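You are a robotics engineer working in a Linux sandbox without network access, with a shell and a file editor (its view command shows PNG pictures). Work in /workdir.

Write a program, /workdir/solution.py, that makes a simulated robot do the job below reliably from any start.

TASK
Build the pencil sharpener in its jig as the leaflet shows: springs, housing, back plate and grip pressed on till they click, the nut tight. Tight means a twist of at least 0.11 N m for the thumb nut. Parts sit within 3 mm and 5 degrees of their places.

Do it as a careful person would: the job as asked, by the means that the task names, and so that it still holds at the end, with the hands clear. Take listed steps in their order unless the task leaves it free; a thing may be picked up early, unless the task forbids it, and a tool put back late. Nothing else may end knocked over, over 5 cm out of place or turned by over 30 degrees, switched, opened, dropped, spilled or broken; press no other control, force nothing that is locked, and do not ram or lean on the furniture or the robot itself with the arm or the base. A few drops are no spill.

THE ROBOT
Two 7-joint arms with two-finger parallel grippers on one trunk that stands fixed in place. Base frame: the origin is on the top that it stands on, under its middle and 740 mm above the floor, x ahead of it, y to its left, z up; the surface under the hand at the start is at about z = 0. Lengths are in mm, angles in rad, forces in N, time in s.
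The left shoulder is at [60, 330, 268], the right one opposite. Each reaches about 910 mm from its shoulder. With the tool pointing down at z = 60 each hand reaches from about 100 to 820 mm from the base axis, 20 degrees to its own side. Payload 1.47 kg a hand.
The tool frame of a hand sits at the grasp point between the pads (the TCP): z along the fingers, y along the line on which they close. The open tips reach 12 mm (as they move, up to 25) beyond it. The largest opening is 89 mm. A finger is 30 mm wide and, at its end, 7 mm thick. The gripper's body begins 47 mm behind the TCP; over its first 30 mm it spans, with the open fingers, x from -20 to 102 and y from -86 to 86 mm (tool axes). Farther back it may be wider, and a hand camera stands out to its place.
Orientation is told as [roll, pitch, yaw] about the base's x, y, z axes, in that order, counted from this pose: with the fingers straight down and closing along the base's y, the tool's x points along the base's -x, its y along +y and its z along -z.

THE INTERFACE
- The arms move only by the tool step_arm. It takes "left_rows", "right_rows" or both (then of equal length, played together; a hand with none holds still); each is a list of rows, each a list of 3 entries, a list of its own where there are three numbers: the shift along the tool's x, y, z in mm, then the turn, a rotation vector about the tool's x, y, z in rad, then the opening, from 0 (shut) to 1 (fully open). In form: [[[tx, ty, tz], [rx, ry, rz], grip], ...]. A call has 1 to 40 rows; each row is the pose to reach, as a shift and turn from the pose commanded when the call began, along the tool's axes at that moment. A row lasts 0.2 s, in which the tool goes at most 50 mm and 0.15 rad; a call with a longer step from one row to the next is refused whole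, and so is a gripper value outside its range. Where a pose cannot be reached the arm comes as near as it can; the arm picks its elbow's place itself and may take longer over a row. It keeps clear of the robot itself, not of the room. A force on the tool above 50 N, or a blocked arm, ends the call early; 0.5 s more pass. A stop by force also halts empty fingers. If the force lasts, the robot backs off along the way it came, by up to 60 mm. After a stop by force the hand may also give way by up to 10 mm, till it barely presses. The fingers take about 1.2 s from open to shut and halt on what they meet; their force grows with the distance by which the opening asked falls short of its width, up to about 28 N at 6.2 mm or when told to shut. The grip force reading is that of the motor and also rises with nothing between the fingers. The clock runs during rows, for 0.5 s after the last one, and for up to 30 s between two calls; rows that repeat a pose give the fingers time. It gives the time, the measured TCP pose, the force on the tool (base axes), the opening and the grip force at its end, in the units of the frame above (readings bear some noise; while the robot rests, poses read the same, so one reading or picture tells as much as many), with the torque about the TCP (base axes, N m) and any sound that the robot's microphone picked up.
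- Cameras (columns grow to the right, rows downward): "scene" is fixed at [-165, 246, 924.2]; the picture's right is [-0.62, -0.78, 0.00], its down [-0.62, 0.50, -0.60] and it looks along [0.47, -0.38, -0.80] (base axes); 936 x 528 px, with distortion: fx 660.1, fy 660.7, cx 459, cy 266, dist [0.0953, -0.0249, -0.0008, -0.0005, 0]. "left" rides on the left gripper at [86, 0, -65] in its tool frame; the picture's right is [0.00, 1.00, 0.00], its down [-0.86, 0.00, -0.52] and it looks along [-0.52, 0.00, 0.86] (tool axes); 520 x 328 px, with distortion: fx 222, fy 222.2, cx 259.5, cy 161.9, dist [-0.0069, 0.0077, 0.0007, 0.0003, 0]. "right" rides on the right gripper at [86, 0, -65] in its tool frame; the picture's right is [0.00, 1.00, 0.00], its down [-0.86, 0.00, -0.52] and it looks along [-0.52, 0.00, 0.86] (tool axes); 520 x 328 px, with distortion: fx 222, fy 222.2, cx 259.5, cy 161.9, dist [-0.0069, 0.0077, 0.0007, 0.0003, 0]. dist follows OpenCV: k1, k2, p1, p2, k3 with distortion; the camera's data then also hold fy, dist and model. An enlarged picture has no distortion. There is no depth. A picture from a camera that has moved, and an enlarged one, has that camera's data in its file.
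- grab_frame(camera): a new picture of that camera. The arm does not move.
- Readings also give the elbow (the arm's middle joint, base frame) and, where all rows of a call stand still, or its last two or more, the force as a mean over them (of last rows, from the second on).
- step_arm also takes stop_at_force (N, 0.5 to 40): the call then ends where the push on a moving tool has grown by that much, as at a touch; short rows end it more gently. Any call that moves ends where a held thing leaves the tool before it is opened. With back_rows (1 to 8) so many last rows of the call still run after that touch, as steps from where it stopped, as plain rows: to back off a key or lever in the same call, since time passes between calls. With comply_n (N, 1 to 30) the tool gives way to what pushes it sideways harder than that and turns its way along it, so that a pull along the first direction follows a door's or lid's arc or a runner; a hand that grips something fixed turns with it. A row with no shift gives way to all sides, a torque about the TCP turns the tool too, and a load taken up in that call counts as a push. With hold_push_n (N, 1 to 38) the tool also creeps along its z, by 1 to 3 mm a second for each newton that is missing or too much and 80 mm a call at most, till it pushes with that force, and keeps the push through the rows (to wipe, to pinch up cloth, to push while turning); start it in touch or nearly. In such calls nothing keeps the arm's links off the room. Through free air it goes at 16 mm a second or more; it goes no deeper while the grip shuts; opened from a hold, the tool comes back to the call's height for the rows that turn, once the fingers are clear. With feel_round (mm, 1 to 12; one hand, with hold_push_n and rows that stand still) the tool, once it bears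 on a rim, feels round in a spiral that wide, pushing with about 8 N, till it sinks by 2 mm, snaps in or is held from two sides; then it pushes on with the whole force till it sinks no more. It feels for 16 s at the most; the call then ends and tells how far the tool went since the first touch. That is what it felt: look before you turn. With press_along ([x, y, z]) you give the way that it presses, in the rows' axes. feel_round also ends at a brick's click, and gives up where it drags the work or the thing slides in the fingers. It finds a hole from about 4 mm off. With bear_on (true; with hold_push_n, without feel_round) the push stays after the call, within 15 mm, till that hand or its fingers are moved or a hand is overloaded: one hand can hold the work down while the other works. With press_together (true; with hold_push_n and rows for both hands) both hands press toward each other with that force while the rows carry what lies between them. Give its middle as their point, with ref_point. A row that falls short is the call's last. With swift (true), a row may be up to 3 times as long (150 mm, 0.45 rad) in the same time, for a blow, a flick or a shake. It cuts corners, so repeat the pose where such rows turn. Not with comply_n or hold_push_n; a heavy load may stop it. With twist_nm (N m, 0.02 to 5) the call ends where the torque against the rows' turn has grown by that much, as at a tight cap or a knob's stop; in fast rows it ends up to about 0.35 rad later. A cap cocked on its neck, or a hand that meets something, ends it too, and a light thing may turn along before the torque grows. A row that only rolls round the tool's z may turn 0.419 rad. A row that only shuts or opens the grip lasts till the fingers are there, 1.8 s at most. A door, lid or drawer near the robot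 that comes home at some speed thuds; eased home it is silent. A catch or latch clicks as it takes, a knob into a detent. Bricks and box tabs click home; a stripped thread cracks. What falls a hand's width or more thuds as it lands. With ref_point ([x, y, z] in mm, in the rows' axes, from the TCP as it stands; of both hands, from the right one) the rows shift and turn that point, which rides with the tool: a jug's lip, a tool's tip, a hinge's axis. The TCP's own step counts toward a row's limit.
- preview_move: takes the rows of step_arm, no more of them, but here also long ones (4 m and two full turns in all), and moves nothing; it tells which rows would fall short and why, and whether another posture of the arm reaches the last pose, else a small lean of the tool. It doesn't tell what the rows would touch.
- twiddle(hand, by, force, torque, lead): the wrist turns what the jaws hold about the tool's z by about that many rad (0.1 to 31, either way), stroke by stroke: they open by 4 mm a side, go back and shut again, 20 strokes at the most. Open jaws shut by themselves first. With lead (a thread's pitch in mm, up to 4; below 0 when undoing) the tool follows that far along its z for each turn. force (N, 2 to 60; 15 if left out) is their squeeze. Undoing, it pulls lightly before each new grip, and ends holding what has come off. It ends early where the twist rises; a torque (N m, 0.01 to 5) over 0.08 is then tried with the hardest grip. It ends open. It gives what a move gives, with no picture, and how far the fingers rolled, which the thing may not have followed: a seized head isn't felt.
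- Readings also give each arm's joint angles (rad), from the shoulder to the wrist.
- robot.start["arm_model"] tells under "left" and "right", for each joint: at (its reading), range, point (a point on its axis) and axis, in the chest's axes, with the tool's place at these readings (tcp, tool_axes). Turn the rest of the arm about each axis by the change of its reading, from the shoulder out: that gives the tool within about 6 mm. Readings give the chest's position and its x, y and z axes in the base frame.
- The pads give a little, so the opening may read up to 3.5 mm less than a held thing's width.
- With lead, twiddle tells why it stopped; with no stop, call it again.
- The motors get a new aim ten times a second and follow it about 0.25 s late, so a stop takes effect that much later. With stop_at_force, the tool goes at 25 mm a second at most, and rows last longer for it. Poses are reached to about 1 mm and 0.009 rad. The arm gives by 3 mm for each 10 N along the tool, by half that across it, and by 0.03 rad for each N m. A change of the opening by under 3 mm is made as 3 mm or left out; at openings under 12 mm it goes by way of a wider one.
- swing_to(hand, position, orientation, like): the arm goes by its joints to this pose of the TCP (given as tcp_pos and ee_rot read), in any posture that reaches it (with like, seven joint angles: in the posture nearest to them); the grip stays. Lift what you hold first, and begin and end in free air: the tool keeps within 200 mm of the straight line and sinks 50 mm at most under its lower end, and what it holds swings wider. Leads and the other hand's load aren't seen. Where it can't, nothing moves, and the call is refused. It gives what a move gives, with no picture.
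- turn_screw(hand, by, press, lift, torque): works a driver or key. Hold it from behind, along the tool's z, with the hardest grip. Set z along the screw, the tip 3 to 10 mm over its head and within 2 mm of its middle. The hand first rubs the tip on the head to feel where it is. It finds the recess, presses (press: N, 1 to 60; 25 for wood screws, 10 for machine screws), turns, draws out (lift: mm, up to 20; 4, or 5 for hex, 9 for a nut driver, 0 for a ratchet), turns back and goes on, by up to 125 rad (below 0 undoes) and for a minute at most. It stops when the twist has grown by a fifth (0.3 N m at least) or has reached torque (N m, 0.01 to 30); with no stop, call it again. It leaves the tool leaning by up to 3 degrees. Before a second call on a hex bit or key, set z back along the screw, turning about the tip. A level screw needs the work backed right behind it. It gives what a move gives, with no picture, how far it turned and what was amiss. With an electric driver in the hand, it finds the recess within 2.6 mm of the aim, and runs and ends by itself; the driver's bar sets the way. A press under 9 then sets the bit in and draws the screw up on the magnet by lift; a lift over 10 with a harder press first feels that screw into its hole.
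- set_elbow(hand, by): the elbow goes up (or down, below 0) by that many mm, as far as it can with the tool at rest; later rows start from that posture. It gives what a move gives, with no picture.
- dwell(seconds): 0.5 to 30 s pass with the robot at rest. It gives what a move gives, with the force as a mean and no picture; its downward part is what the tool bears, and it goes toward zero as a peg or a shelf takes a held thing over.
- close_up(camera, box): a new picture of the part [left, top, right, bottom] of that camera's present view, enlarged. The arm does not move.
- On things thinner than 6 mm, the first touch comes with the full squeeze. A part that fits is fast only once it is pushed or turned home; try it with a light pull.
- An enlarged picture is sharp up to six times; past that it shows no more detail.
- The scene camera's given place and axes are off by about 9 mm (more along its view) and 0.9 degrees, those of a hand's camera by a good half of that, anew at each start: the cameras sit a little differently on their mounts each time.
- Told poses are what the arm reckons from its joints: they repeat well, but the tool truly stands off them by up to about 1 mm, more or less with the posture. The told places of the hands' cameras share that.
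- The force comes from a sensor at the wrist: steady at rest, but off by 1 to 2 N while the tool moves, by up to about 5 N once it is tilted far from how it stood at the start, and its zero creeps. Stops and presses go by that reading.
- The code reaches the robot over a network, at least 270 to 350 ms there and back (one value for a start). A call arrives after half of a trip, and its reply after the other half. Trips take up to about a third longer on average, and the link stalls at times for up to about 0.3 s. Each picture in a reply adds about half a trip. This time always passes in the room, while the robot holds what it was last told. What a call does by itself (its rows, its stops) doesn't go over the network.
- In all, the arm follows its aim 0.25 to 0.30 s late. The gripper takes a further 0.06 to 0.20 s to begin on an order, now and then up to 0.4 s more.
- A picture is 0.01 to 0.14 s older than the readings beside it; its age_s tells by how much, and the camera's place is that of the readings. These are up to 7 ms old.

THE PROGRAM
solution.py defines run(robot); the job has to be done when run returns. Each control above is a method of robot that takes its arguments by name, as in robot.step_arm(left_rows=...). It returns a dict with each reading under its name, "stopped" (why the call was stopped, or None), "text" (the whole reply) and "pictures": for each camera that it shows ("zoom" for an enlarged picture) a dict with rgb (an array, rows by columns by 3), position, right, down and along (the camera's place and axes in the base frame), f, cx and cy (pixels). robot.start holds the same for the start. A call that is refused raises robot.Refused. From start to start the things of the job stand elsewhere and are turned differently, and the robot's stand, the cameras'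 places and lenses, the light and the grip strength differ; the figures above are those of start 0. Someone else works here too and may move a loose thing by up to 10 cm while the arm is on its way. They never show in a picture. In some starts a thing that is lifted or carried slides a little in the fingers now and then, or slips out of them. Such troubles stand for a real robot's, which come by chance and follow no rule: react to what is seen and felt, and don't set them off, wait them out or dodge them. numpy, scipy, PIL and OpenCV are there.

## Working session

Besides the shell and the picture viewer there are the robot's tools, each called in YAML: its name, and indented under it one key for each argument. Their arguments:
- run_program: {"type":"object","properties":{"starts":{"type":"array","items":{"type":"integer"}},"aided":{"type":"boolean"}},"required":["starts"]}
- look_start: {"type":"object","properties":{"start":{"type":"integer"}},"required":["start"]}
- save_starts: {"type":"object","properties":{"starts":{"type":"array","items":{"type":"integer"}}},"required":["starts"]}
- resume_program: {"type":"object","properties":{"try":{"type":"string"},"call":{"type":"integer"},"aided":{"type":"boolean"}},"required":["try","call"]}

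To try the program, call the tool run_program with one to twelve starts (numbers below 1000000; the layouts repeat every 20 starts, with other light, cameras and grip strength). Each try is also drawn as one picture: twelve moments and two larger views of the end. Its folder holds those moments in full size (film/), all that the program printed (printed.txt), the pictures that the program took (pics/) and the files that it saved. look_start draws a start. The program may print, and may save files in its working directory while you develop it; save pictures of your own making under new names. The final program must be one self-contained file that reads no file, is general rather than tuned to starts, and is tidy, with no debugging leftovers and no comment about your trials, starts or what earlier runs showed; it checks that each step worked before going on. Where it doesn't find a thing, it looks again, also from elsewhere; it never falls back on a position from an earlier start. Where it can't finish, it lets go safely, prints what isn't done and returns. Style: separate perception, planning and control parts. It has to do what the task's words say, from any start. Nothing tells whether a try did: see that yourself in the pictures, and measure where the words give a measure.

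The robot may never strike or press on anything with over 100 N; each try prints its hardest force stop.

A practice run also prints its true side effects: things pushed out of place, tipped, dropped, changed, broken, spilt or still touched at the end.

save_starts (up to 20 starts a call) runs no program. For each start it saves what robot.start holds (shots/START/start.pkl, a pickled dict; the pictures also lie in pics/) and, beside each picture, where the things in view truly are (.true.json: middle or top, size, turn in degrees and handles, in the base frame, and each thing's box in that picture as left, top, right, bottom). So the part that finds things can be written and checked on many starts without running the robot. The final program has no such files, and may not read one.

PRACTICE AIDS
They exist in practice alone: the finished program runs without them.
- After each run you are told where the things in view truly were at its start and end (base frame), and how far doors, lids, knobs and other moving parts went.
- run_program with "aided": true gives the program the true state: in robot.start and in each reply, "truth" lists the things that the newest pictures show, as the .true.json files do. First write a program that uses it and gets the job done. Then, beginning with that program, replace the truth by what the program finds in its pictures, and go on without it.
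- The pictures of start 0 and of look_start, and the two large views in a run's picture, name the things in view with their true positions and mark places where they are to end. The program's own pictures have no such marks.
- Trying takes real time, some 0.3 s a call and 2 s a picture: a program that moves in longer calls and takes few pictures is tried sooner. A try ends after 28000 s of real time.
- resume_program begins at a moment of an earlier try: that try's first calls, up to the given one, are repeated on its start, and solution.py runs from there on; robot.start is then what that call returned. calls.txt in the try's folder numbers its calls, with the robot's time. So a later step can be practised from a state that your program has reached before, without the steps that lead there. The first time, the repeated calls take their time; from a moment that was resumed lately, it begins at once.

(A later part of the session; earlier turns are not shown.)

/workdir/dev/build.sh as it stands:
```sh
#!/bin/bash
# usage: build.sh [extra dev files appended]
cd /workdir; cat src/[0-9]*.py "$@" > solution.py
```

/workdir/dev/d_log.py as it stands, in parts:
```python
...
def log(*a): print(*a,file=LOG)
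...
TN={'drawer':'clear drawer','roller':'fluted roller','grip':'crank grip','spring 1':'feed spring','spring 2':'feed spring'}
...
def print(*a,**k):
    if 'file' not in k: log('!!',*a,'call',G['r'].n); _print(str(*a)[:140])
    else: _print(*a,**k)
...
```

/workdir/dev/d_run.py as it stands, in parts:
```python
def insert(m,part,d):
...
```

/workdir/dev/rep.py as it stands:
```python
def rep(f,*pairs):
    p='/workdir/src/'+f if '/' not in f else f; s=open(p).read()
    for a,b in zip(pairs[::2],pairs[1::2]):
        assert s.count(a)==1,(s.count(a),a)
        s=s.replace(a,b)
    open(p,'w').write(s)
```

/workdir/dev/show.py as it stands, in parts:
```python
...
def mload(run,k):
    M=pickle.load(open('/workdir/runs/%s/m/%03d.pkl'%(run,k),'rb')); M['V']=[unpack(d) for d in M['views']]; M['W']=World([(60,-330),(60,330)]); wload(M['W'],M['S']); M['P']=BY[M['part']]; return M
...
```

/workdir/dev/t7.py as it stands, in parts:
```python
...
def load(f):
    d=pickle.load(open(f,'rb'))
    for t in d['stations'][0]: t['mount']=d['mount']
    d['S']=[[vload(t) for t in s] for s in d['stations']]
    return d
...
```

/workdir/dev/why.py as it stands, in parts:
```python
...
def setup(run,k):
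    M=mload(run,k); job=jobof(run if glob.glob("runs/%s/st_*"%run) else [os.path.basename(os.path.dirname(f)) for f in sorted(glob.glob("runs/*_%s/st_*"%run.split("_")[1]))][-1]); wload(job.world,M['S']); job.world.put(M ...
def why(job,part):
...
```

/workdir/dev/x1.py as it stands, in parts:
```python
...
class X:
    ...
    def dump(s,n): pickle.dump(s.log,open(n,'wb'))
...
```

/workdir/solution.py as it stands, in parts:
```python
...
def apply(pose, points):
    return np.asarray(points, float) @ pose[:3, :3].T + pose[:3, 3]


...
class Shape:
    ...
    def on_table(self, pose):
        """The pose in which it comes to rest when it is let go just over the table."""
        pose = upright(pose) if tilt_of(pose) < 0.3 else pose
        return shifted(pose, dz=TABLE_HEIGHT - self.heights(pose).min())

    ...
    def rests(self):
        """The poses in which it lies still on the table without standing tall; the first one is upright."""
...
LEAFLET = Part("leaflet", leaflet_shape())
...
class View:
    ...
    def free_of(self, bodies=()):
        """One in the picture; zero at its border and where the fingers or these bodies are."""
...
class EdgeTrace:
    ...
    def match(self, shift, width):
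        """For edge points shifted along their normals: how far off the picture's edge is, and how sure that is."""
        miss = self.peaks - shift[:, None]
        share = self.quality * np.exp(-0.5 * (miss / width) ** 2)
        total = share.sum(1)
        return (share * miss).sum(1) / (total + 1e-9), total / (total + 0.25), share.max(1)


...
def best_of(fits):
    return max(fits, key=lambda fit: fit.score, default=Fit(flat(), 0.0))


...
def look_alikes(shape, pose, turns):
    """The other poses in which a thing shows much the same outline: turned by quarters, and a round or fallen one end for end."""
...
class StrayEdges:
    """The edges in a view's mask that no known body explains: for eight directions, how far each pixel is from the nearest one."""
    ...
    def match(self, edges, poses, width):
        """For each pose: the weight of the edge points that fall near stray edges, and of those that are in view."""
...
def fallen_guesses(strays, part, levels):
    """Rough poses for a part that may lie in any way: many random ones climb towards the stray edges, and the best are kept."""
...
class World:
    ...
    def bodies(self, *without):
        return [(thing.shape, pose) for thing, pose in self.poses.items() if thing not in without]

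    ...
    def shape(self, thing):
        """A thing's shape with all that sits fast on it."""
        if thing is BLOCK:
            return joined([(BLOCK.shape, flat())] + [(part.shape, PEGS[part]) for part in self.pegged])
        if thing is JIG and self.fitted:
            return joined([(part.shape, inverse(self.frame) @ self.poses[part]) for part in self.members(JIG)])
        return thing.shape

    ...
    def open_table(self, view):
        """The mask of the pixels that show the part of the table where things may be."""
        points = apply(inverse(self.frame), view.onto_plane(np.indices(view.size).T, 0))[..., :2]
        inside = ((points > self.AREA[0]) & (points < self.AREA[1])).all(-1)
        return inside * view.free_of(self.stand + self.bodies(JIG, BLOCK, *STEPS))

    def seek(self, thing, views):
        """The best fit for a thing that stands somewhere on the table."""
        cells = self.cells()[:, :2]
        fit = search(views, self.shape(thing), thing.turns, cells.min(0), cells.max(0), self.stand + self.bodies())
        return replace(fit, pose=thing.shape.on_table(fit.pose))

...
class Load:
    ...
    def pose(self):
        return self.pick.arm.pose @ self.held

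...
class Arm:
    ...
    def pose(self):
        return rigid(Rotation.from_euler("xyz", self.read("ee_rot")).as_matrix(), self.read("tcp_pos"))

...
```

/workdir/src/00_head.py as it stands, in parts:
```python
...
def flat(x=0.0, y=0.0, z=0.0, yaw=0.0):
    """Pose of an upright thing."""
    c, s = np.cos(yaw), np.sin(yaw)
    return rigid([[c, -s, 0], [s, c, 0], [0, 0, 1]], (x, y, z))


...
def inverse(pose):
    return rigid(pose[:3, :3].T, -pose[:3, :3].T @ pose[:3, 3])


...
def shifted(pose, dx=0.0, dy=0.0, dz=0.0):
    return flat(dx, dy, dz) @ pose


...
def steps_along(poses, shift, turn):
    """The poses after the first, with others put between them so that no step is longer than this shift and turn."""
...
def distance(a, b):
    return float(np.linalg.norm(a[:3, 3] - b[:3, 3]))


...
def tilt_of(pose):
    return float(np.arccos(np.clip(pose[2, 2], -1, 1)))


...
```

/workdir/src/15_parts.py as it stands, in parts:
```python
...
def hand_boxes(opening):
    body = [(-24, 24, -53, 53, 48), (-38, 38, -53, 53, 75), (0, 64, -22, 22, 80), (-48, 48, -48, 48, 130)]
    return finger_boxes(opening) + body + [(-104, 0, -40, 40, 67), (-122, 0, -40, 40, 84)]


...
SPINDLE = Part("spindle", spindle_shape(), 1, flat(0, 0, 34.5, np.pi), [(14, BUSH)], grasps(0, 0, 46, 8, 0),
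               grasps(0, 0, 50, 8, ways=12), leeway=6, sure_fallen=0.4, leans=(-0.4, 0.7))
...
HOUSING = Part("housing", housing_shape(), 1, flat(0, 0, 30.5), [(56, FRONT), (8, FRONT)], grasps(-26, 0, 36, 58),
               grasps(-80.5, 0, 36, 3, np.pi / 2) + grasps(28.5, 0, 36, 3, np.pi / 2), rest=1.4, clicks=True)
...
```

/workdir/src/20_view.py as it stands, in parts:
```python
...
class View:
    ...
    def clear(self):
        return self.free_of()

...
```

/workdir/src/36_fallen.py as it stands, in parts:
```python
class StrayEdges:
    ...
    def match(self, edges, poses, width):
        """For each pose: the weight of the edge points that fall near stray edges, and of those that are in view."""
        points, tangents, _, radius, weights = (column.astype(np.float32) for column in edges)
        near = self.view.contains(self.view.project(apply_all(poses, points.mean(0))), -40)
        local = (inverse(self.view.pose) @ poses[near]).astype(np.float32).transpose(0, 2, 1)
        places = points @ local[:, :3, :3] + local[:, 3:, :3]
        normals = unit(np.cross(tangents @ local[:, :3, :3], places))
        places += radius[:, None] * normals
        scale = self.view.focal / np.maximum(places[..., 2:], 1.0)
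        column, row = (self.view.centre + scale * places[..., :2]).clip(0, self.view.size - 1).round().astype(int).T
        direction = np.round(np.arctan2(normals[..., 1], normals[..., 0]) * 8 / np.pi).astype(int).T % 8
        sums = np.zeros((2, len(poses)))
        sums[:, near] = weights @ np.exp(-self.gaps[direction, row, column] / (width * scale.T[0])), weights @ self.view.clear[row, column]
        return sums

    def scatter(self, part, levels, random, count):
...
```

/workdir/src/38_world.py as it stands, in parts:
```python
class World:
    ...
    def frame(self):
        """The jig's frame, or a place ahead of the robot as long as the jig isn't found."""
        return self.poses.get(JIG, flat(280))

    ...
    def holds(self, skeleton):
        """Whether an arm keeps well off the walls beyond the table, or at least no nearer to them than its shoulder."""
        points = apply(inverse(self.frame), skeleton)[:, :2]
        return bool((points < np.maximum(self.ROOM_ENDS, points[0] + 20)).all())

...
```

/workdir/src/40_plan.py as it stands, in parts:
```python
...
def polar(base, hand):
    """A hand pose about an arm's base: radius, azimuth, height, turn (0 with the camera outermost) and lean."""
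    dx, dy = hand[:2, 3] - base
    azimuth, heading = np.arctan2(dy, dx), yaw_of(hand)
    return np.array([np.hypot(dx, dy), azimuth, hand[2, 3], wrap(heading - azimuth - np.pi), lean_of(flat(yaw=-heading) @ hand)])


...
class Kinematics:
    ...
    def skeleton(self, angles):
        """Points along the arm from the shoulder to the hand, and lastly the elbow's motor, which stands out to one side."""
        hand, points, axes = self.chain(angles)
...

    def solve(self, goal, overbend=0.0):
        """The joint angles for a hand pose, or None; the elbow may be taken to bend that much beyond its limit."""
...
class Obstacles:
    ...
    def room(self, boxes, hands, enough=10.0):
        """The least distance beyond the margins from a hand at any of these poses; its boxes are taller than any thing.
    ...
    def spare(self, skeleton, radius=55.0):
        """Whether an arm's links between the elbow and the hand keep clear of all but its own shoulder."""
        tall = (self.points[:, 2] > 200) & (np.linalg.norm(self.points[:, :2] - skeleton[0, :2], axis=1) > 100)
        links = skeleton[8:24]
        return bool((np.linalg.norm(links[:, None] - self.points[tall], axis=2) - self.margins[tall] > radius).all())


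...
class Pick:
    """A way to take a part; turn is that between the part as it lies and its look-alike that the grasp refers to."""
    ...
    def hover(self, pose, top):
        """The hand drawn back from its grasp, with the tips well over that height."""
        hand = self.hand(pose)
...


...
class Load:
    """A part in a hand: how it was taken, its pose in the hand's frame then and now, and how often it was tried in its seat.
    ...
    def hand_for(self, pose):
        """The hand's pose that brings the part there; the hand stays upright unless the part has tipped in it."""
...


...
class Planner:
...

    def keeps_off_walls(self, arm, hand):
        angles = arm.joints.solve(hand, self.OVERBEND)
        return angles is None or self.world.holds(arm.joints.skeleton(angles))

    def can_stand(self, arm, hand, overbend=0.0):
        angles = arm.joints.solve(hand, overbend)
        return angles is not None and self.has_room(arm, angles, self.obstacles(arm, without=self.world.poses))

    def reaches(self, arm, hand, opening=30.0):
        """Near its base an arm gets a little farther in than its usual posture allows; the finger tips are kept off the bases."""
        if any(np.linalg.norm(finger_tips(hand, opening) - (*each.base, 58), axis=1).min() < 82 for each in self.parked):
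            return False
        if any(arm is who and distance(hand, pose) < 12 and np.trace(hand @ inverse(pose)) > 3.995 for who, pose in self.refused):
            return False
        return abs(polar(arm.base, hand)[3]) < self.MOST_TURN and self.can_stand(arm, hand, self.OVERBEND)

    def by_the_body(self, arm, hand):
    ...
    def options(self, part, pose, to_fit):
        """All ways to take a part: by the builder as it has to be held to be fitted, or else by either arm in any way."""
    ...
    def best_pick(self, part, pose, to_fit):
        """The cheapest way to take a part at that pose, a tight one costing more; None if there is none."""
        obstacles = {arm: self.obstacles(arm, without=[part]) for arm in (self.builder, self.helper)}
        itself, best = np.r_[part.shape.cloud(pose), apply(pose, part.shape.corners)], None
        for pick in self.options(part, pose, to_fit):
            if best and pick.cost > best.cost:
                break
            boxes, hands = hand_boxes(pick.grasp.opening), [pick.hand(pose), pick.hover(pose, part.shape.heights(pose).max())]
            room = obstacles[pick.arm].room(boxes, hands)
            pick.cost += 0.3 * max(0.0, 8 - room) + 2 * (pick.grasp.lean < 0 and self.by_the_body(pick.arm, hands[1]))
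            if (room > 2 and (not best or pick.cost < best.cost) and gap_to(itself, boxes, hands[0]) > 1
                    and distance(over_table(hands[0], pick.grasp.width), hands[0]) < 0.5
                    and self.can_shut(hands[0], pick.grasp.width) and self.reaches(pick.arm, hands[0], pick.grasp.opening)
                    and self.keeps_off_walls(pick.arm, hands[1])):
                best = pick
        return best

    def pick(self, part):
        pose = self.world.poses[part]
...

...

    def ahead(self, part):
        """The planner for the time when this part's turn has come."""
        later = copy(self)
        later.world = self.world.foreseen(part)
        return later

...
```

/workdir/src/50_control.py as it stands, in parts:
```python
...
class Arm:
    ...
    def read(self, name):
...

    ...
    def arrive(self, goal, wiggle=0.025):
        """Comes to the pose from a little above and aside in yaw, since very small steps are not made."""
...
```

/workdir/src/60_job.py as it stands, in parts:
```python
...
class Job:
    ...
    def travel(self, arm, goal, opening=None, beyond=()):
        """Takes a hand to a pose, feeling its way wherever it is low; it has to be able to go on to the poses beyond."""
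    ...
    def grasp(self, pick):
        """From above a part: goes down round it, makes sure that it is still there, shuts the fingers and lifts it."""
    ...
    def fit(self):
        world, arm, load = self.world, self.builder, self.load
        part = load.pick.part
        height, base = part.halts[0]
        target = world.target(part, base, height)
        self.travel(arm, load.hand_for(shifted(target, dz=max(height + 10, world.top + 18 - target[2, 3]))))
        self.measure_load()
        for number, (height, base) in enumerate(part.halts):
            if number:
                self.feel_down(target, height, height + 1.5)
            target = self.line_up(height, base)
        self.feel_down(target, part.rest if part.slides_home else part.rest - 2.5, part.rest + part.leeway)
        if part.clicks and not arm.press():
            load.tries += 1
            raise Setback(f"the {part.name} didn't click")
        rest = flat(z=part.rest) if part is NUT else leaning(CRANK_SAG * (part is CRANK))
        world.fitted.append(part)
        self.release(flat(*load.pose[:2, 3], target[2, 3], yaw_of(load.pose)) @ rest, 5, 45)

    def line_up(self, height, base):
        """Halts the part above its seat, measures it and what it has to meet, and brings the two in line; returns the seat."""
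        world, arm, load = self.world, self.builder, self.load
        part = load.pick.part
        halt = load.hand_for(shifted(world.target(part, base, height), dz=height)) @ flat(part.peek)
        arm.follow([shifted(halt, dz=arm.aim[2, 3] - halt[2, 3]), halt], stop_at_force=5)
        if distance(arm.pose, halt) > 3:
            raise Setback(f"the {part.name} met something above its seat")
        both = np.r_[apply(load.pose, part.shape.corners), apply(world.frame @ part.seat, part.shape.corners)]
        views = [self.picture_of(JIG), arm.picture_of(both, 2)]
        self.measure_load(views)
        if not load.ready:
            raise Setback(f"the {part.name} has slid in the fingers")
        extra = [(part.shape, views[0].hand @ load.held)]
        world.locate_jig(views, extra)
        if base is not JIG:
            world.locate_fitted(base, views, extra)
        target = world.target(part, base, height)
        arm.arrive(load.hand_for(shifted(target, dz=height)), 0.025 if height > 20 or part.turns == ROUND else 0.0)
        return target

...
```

```bash
cd /workdir; cat > /tmp/p.py <<'E'
import sys; sys.path.insert(0,'dev')
from rep import rep
rep('36_fallen.py',
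"""        sums = np.zeros((2, len(poses)))
        sums[:, near] = weights @ np.exp(-self.gaps[direction, row, column] / (width * scale.T[0])), weights @ self.view.clear[row, column]
        return sums
""",
"""        seen, sums = self.view.clear[row, column], np.zeros((2, len(poses)))
        sums[:, near] = weights @ (seen * np.exp(-self.gaps[direction, row, column] / (width * scale.T[0]))), weights @ seen
        return sums
""")
rep('40_plan.py',
"""        tall = (self.points[:, 2] > 200) & (np.linalg.norm(self.points[:, :2] - skeleton[0, :2], axis=1) > 100)
        links = skeleton[8:24]
""",
"""        links = skeleton[8:24]
        tall = (self.points[:, 2] > min(200, links[:, 2].min() - 70)) & (np.linalg.norm(self.points[:, :2] - skeleton[0, :2], axis=1) > 100)
""",
"""    def keeps_off_walls(self, arm, hand):
        angles = arm.joints.solve(hand, self.OVERBEND)
        return angles is None or self.world.holds(arm.joints.skeleton(angles))
""",
"""    def keeps_off_walls(self, arm, hand):
        angles = arm.joints.solve(hand, self.OVERBEND)
        return angles is None or self.world.holds(arm.joints.skeleton(angles))

    def wrist_is_clear(self, arm, hand):
        \"\"\"Behind a hand that leans far, the wrist comes low enough to meet things.\"\"\"
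        angles = arm.joints.solve(hand, self.OVERBEND) if tilt_of(hand) > 0.7 else None
        return angles is None or self.obstacles(arm, 5.0).spare(arm.joints.skeleton(angles))
""",
"""        return abs(polar(arm.base, hand)[3]) < self.MOST_TURN and self.can_stand(arm, hand, self.OVERBEND)
""",
"""        return abs(polar(arm.base, hand)[3]) < self.MOST_TURN and self.can_stand(arm, hand, self.OVERBEND) and self.wrist_is_clear(arm, hand)
""",
"""                    and self.keeps_off_walls(pick.arm, hands[1])):
""",
"""                    and self.keeps_off_walls(pick.arm, hands[1]) and self.wrist_is_clear(pick.arm, hands[1])):
""",
"""    def ahead(self, part):
""",
"""    def spin_for(self, load):
        \"\"\"The turn from its seat with which a part goes in.  The spindle may take any, if the arm can't put it in straight.\"\"\"
        arm, part = self.builder, load.pick.part
        obstacles, boxes = self.obstacles(arm), hand_boxes(load.pick.grasp.width + 5)

        def suits(spin):
            hand = load.hand_for(self.world.frame @ part.seat @ flat(yaw=spin))
            return self.reaches(arm, hand) and self.can_stand(arm, hand, 0.1 * self.OVERBEND) and obstacles.room(boxes, [hand]) > 1

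        spins = list(filter(suits, sorted(np.arange(-3, 3.1, 0.5), key=abs))) if part is SPINDLE else []
        return spins[load.tries % len(spins)] if spins else 0.0

    def ahead(self, part):
""")
rep('60_job.py',
"""        target = world.target(part, base, height)
        self.travel(arm, load.hand_for(""",
"""        spin = self.planner.spin_for(load)
        target = world.target(part, base, height) @ flat(yaw=spin)
        self.travel(arm, load.hand_for(""",
"target = self.line_up(height, base)","target = self.line_up(height, base, spin)",
"def line_up(self, height, base):","def line_up(self, height, base, spin):",
"halt = load.hand_for(shifted(world.target(part, base, height), dz=height)) @ flat(part.peek)",
"halt = load.hand_for(shifted(world.target(part, base, height), dz=height) @ flat(yaw=spin)) @ flat(part.peek)",
"""        if distance(arm.pose, halt) > 3:
""","""        if distance(arm.pose, halt) > 3:
            load.tries += 1
""",
"""        target = world.target(part, base, height)
        arm.arrive(""","""        target = world.target(part, base, height) @ flat(yaw=spin)
        arm.arrive(""")
E
python /tmp/p.py; dev/build.sh; grep -n "line_up" dev/d_log.py dev/fake.py dev/e4.py | cut -c1-220; cat dev/why.py | head -30; cat dev/j.py
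```

```text
dev/d_log.py:71:after(Job,'line_up',lambda s,r,h,b:f"{h} {pv(inverse(s.load.hand_for(shifted(r,dz=h)))@s.builder.pose)}")
dev/e4.py:33:            if mode=='D': job.line_up(height,base)
"""why.py run k : why picks are refused for the pose in a logged measurement"""
exec(open('/workdir/dev/j.py').read())
from collections import Counter
np.set_printoptions(suppress=True,linewidth=200,precision=2)
def setup(run,k):
    M=mload(run,k); job=jobof(run if glob.glob("runs/%s/st_*"%run) else [os.path.basename(os.path.dirname(f)) for f in sorted(glob.glob("runs/*_%s/st_*"%run.split("_")[1]))][-1]); wload(job.world,M['S']); job.world.put(M['P'],M['pose']); return job,M
def why(job,part):
    W=job.world; P=job.planner; pose=W.poses[part]; C=Counter()
    itself = np.r_[part.shape.cloud(pose), apply(pose, part.shape.corners)]
    obs={a:P.obstacles(a,without=[part]) for a in (job.builder,job.helper)}
    for pick in P.options(part,pose,False):
        boxes, hands = hand_boxes(pick.grasp.opening), [pick.hand(pose), pick.hover(pose, part.shape.heights(pose).max())]
        r=obs[pick.arm].room(boxes,hands); s=gap_to(itself,boxes,hands[0])
        key=(pick.arm.side,pick.grasp.lean,pick.grasp.aside,round(pick.grasp.width),'room %.0f'%r,'self' if s<=1 else '', 'table' if distance(over_table(hands[0], pick.grasp.width), hands[0])>=.5 else '', 'reach' if not P.reaches(pick.arm,hands[0],pick.grasp.opening) else '', round(pick.cost))
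        C[key]+=1
    return C
if __name__=='__main__':
    job,M=setup(sys.argv[1],int(sys.argv[2])); W=job.world; part=M['P']
    print(to_vector(inverse(W.frame)@W.poses[part]), {p.name:(inverse(W.frame)@v)[:2,3].round() for p,v in W.poses.items() if distance(v,W.poses[part])<250})
    for k,n in sorted(why(job,part).items())[:int(sys.argv[3]) if len(sys.argv)>3 else 40]: print(k,n)

import sys
exec(open('/workdir/dev/show.py').read().split("if __name__")[0])
def jobof(run,t=None):
    fs=sorted(glob.glob('runs/%s/st_*.pkl'%run),key=lambda f:float(f.split('st_')[-1][:-4]))
    if t: fs=[f for f in fs if float(f.split('st_')[-1][:-4])<=t]
    S=pickle.load(open(fs[-1],'rb'))
    class R: start=S['start']
    job=Job(R); wload(job.world,S['W']); job.planner.choose_parking(job.builder)
    for a in(job.builder,job.helper):
        a.__dict__.update(S['arms'][a.side])
        if a.side==S['arm']: job.arm=a
    return job
```

```bash
cd /workdir; sed -i 's/lambda s,r,h,b:f"{h} /lambda s,r,h,b,sp:f"{h} spin {sp} /' dev/d_log.py; sed -i 's/job.line_up(height,base)/job.line_up(height,base,0.0)/' dev/e4.py; cat > /tmp/a.py <<'E'
exec(open('/workdir/dev/why.py').read().split("if __name__")[0])
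import time
for run,k in (('058_start169',115),('058_start169',100)):
    job,M=setup(run,k); W=job.world; W.poses.pop(SPINDLE,None); P=job.planner
    pick=Pick(job.builder,SPINDLE,M['grasp'],0,False,0); load=Load(pick,M['pose'],M['held'] if k==0 else inverse(M['V'][0].hand)@M['pose'])
    t=time.time(); r=[]
    for load.tries in range(8): r.append(float(P.spin_for(load)))
    print(k,r,time.time()-t, tilt_of(load.held))
    for spin in np.arange(-3,3.1,.5):
        hand=load.hand_for(W.frame@SPINDLE.seat@flat(yaw=spin)); a=job.builder.joints.solve(hand,.3)
        print('  ',spin,polar(job.builder.base,hand),None if a is None else round(a[3],2),round(P.obstacles(job.builder).room(hand_boxes(13),[hand]),1))
job,M=setup('058_start162',132); W=job.world; P=job.planner
for pk in P.options(HOUSING,W.poses[HOUSING],False)[:3]:
    h=pk.hand(W.poses[HOUSING]); hv=pk.hover(W.poses[HOUSING],58)
    print(pk.grasp.lean,polar(pk.arm.base,h),P.wrist_is_clear(pk.arm,h),P.wrist_is_clear(pk.arm,hv))
    for x in (h,hv):
        a=pk.arm.joints.solve(x,.135)
        if a is not None:
            sk=pk.arm.joints.skeleton(a); o=P.obstacles(pk.arm); print(sk[15], np.linalg.norm(sk[8:24,None]-o.points[np.linalg.norm(o.points[:,:2]-sk[0,:2],axis=1)>100],axis=2).min())
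pk=P.pick(HOUSING); print(pk.grasp.lean,pk.cost)
E
python /tmp/a.py | cut -c1-200
```

```text
Traceback (most recent call last):
  File "/tmp/a.py", line 7, in <module>
    for load.tries in range(8): r.append(float(P.spin_for(load)))
                                               ~~~~~~~~~~^^^^^^
  File "<string>", line 410, in spin_for
AttributeError: 'dict' object has no attribute 'width'
```

```bash
cd /workdir; sed -i "s/M\['grasp'\],0/Grasp(**M['grasp']),0/" /tmp/a.py; python /tmp/a.py | cut -c1-200
```

```text
115 [1.0, -2.0, 2.0, 2.5, -3.0, 3.0, 1.0, -2.0] 0.34628963470458984 0.5304856322005823
   -3.0 [262.64   0.76 107.9    0.64   0.53] 2.53 5.7
   -2.5 [254.16   0.79 107.9    1.11   0.53] 2.67 -1.0
   -2.0 [243.34   0.8  107.9    1.6    0.53] 2.87 3.6
   -1.5 [232.72   0.79 107.9    2.12   0.53] 3.12 -1.0
   -1.0 [225.09   0.75 107.9    2.65   0.53] 3.41 3.7
   -0.5 [222.68   0.7  107.9   -3.08   0.53] None -1.0
   0.0 [226.25   0.66 107.9   -2.54   0.53] 3.36 6.9
   0.5 [234.69   0.63 107.9   -2.01   0.53] 3.08 -1.0
   1.0 [245.57   0.62 107.9   -1.5    0.53] 2.84 2.8
   1.5 [256.1    0.63 107.9   -1.01   0.53] 2.65 -1.0
   2.0 [263.89   0.66 107.9   -0.54   0.53] 2.51 4.4
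   2.5 [267.31   0.7  107.9   -0.08   0.53] 2.45 10.0
   3.0 [265.7    0.74 107.9    0.38   0.53] 2.48 9.9
100 [0.0, -0.5, 0.5, -1.0, 1.0, 1.5, -2.0, 2.0] 0.3449854850769043 0.0044794772670334725
   -3.0 [244.89   0.71 106.13   2.58  -0.  ] 2.97 3.5
   -2.5 [245.05   0.71 106.13   3.08  -0.  ] None 7.3
   -2.0 [245.2    0.71 106.13  -2.71  -0.  ] 2.97 6.1
   -1.5 [245.31   0.71 106.13  -2.21  -0.  ] 2.97 0.8
   -1.0 [245.35   0.71 106.13  -1.71  -0.  ] 2.97 5.4
   -0.5 [245.31   0.71 106.13  -1.21  -0.  ] 2.97 4.7
   0.0 [245.19   0.71 106.13  -0.71  -0.  ] 2.97 1.7
   0.5 [245.04   0.71 106.13  -0.21  -0.  ] 2.97 7.3
   1.0 [244.88   0.71 106.13   0.29  -0.  ] 2.97 7.6
   1.5 [244.76   0.71 106.13   0.79  -0.  ] 2.97 2.8
   2.0 [244.7    0.71 106.13   1.29  -0.  ] 2.97 4.3
   2.5 [244.72   0.71 106.13   1.79  -0.  ] 2.97 5.9
   3.0 [244.81   0.71 106.13   2.29  -0.  ] 2.97 1.1
-1.1 [548.34   1.09  34.85   0.08  -1.1 ] True True
[213.21 -77.51  79.13] 70.21296519973951
[ 152.19 -208.45  152.92] 103.586104287901
-1.1 [567.38   0.9   35.22   0.27  -1.1 ] True True
[327.52 -52.19 213.6 ] 106.1679866938239
[ 262.53 -181.78  284.63] 94.62518769752623
-1.1 [548.34   1.09  40.85   0.08  -1.1 ] True True
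[213.31 -77.55  85.12] 70.60195226364503
[ 157.68 -197.94  152.76] 98.85595298248067
-1.1 0.019598873340883616
```

```bash
cd /workdir; cat > /tmp/p.py <<'E'
import sys; sys.path.insert(0,'dev')
from rep import rep
rep('40_plan.py',
"min(200, links[:, 2].min() - 70))","min(200, links[:, 2].min() - 100))",
"self.obstacles(arm, 5.0).spare(","self.obstacles(arm, 32.0).spare(",
"obstacles.room(boxes, [hand]) > 1\n","obstacles.room(boxes, [hand]) > 0\n",
"""and self.keeps_off_walls(pick.arm, hands[1]) and self.wrist_is_clear(pick.arm, hands[1])):
""","""and self.keeps_off_walls(pick.arm, hands[1])
                    and all(self.wrist_is_clear(pick.arm, hand) for hand in steps_along(hands, 50, 1))):
""")
E
python /tmp/p.py; dev/build.sh; grep -n "def steps_along" -A14 src/00_head.py; python /tmp/a.py | cut -c1-200 | tail -11; (DROP=1 timeout 500 python dev/fake.py 0 2>&1 | tail -5 | cut -c1-200)
```

```text
81:def steps_along(poses, shift, turn):
82-    """The poses after the first, with others put between them so that no step is longer than this shift and turn."""
83-    path = []
84-    for start, goal in zip(poses, poses[1:]):
85-        step = to_vector(inverse(start) @ goal)
86-        n = int(max(1, np.ceil(np.linalg.norm(step[:3]) / shift), np.ceil(np.linalg.norm(step[3:]) / turn)))
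87-        path += [between(start, goal, (i + 1) / n) for i in range(n)]
88-    return path
89-
90-
91-def distance(a, b):
92-    return float(np.linalg.norm(a[:3, 3] - b[:3, 3]))
93-
94-
95-def distance_across(a, b):
   3.0 [244.81   0.71 106.13   2.29  -0.  ] 2.97 1.1
-1.1 [548.34   1.09  34.85   0.08  -1.1 ] False True
[213.21 -77.51  79.13] 70.21296519973951
[ 152.19 -208.45  152.92] 103.586104287901
-1.1 [567.38   0.9   35.22   0.27  -1.1 ] True True
[327.52 -52.19 213.6 ] 106.1679866938239
[ 262.53 -181.78  284.63] 94.62518769752623
-1.1 [548.34   1.09  40.85   0.08  -1.1 ] False True
[213.31 -77.55  85.12] 70.60195226364503
[ 157.68 -197.94  152.76] 98.85595298248067
-1.1 3.441906939906174
  DROP bush t1.6 r248 gap25 | v6 | bush:FETCH r r244 t-0.4 l0/13 w16 c2.9 | v6 | bush:FETCH r r254 t2.1 l-1.1/-16 w16 c0.5 | v6 | 
  DROP roller t3.1 r369 gap16 | v6 | roller:FETCH r r370 t1.7 l0/13 w12 c5.0 | v6 | roller:FETCH r r498 t-2.4 l-1.1/-16 w12 c0.6 | v6 | roller:FETCH r r577 t-1.0 l-1.1/-16 w12 c0.2 | v6 | collar:FETCH
  DROP collar t1.6 r306 gap83 | v6 | collar:FETCH r r311 t-0.9 l0/-14 w7.76 c2.6 | v6 | collar:FETCH r r337 t2.4 l-1.1/-16 w18 c0.6 | v6 | thumb nut:FETCH r r163 t0.0 l0.15/8 w24 c0.4 | 
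  DROP thumb nut t1.6 r219 gap38 | v6 | thumb nut:FETCH r r214 t-1.9 l0.65/13 w24 c1.3 | v6 | 
  DROP grip t1.6 r391 gap41 | v6 | grip:FETCH r r392 t1.1 l-1.1/-16 w17 c3.4 | v6 | grip:FETCH r r385 t-1.1 l-1.1/-16 w17 c0.4 | v6
```

```bash
cd /workdir; cp solution.py /tmp/sol_cov.py; head -12 dev/off.py | cut -c1-200; cat > dev/t38.py <<'E'
"""candidates of the fallen search with their cover of stray edges"""
exec(open('/workdir/dev/crop.py').read().split("if __name__")[0])
import re,collections,time
cases=[];cnt=collections.Counter()
for f in sorted(glob.glob('/workdir/runs/05[0-8]*/log.txt'),reverse=True):
    run=f.split('/')[-2]
    for l in open(f):
        m=re.match(r'\s+seek_fallen (\d+) (.+?) \d\.\d\d at',l)
        if m and cnt[run,m[2]]<(4 if m[2]=='spindle' else 2):
            M=pickle.load(open('/workdir/runs/%s/m/%s.pkl'%(run,m[1]),'rb'))
            if M.get('place') is not None: cnt[run,m[2]]+=1; cases.append((run,int(m[1])))
print(len(cases),flush=True)
def rolls(shape, pose):
    now, *others = np.arctan2(*np.vstack([pose[2, :3], shape.rests[1:, 2, :3]]).T[1::-1])
    return [shape.on_table(pose @ flat(yaw=now - other)) for other in np.unique(np.round(others, 1))]
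out=[]
for run,k in cases[int(sys.argv[1])::2]:
    M=mload(run,k); W=M['W']; P=M['P']; V=M['V']; place=M['place']
    T=[t for t in M['truth'] if t['name']==TN.get(P.name,P.name)]
    if not T or not V: continue
    c=np.array(min(T,key=lambda t:np.linalg.norm(t['centre']-place[:3,3]))['centre'])
    if np.linalg.norm((c-place[:3,3])[:2])>130: continue
    known=W.bodies(LEAFLET); strays=[StrayEdges(v,W.open_table(v),known) for v in V]; strays=[s for s in strays if len(s.pixels)]
    tops = np.vstack([apply(pose, shape.tops) for shape, pose in known]); tops=tops[np.linalg.norm(tops[:, :2] - place[:2, 3], axis=1) < 110, 2]
    rows=[]
    def add(kind,f):
        cov=sum(int((s.view.free_of([(P.shape,f.pose)])[s.pixels[:,1],s.pixels[:,0]]==0).sum()) for s in strays)
        rows.append((kind,f.score,cov,apply(f.pose,P.shape.middle)-c,f.pose)); return f
    add('seek',W.seek(P,V))
    for nm,levels in (('t',[0]),('u',tops)):
        if not len(levels): continue
        fitted=partial(examine_fallen,V,P,known,2.0 if max(levels)>3 else .3)
        best=best_of([add(nm+'g',fitted(g)) for g in fallen_guesses(strays,P,levels)])
        best=best_of([best]+[add(nm+'l',fitted(g)) for g in look_alikes(P.shape,best.pose,P.turns)])
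        if P is SPINDLE and nm=='t' and tilt_of(best.pose)>.6:
            for g in rolls(P.shape,best.pose): add('tr',fitted(g))
    out.append((run,k,P.name,c,apply(M['pose'],P.shape.middle)-c,rows)); pickle.dump(out,open('/tmp/cov%s.pkl'%sys.argv[1],'wb'))
print('done')
E
(OMP_NUM_THREADS=1 nohup python dev/t38.py 0 > /tmp/cov0.txt 2>&1 &); (OMP_NUM_THREADS=1 nohup python dev/t38.py 1 > /tmp/cov1.txt 2>&1 &); sleep 45; cat /tmp/cov0.txt /tmp/cov1.txt; ls -la /tmp/cov*.pkl; grep -n "^CAP" dev/d_log.py; dev/build.sh dev/d_log.py
```

```text
import glob,sys
for f in sorted(glob.glob('/workdir/src/[0-9]*.py')): exec(open(f).read())
exec(open('/workdir/dev/d_common.py').read())
sys.path.insert(0,'/workdir/dev'); from mont import mont
Traceback (most recent call last):
  File "/workdir/dev/t38.py", line 2, in <module>
    exec(open('/workdir/dev/crop.py').read().split("if __name__")[0])
    ~~~~^^^^^^^^^^^^^^^^^^^^^^^^^^^^^^^^^^^^^^^^^^^^^^^^^^^^^^^^^^^^^
  File "<string>", line 2
    exec(open('/workdir/dev/show.py').read().split("
                                                   ^
SyntaxError: unterminated string literal (detected at line 2)
Traceback (most recent call last):
  File "/workdir/dev/t38.py", line 2, in <module>
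    exec(open('/workdir/dev/crop.py').read().split("if __name__")[0])
    ~~~~^^^^^^^^^^^^^^^^^^^^^^^^^^^^^^^^^^^^^^^^^^^^^^^^^^^^^^^^^^^^^
  File "<string>", line 2
    exec(open('/workdir/dev/show.py').read().split("
                                                   ^
SyntaxError: unterminated string literal (detected at line 2)
ls: cannot access '/tmp/cov*.pkl': No such file or directory
```

```bash
cd /workdir; python - <<'E'
s=open('dev/t38.py').read().replace("""exec(open('/workdir/dev/crop.py').read().split("if __name__")[0])""","""exec(open('/workdir/dev/show.py').read().split("if __name__")[0])
TN={'drawer':'clear drawer','roller':'fluted roller','grip':'crank grip','spring 1':'feed spring','spring 2':'feed spring'}""")
open('dev/t38.py','w').write(s)
E
(OMP_NUM_THREADS=1 nohup python dev/t38.py 0 > /tmp/cov0.txt 2>&1 &); (OMP_NUM_THREADS=1 nohup python dev/t38.py 1 > /tmp/cov1.txt 2>&1 &); sleep 40; cat /tmp/cov0.txt /tmp/cov1.txt; ls -la /tmp/cov*.pkl; grep -n "CAP" dev/d_log.py | cut -c1-200; tail -3 solution.py | cut -c1-200
```

```text
104
104
-rw-r--r-- 1 agent agent  5579 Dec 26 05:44 /tmp/cov0.pkl
-rw-r--r-- 1 agent agent 15164 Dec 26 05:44 /tmp/cov1.pkl
17:            if time.time()-T0>globals().get('CAP',1e9): raise TimeoutError('cap')
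    except Exception:
        log(traceback.format_exc()); raise
    log('== end call',r.n,'t',r.t,'real',round(time.time()-T0),'cpu',round(time.process_time()),'pics',r.pics)
```

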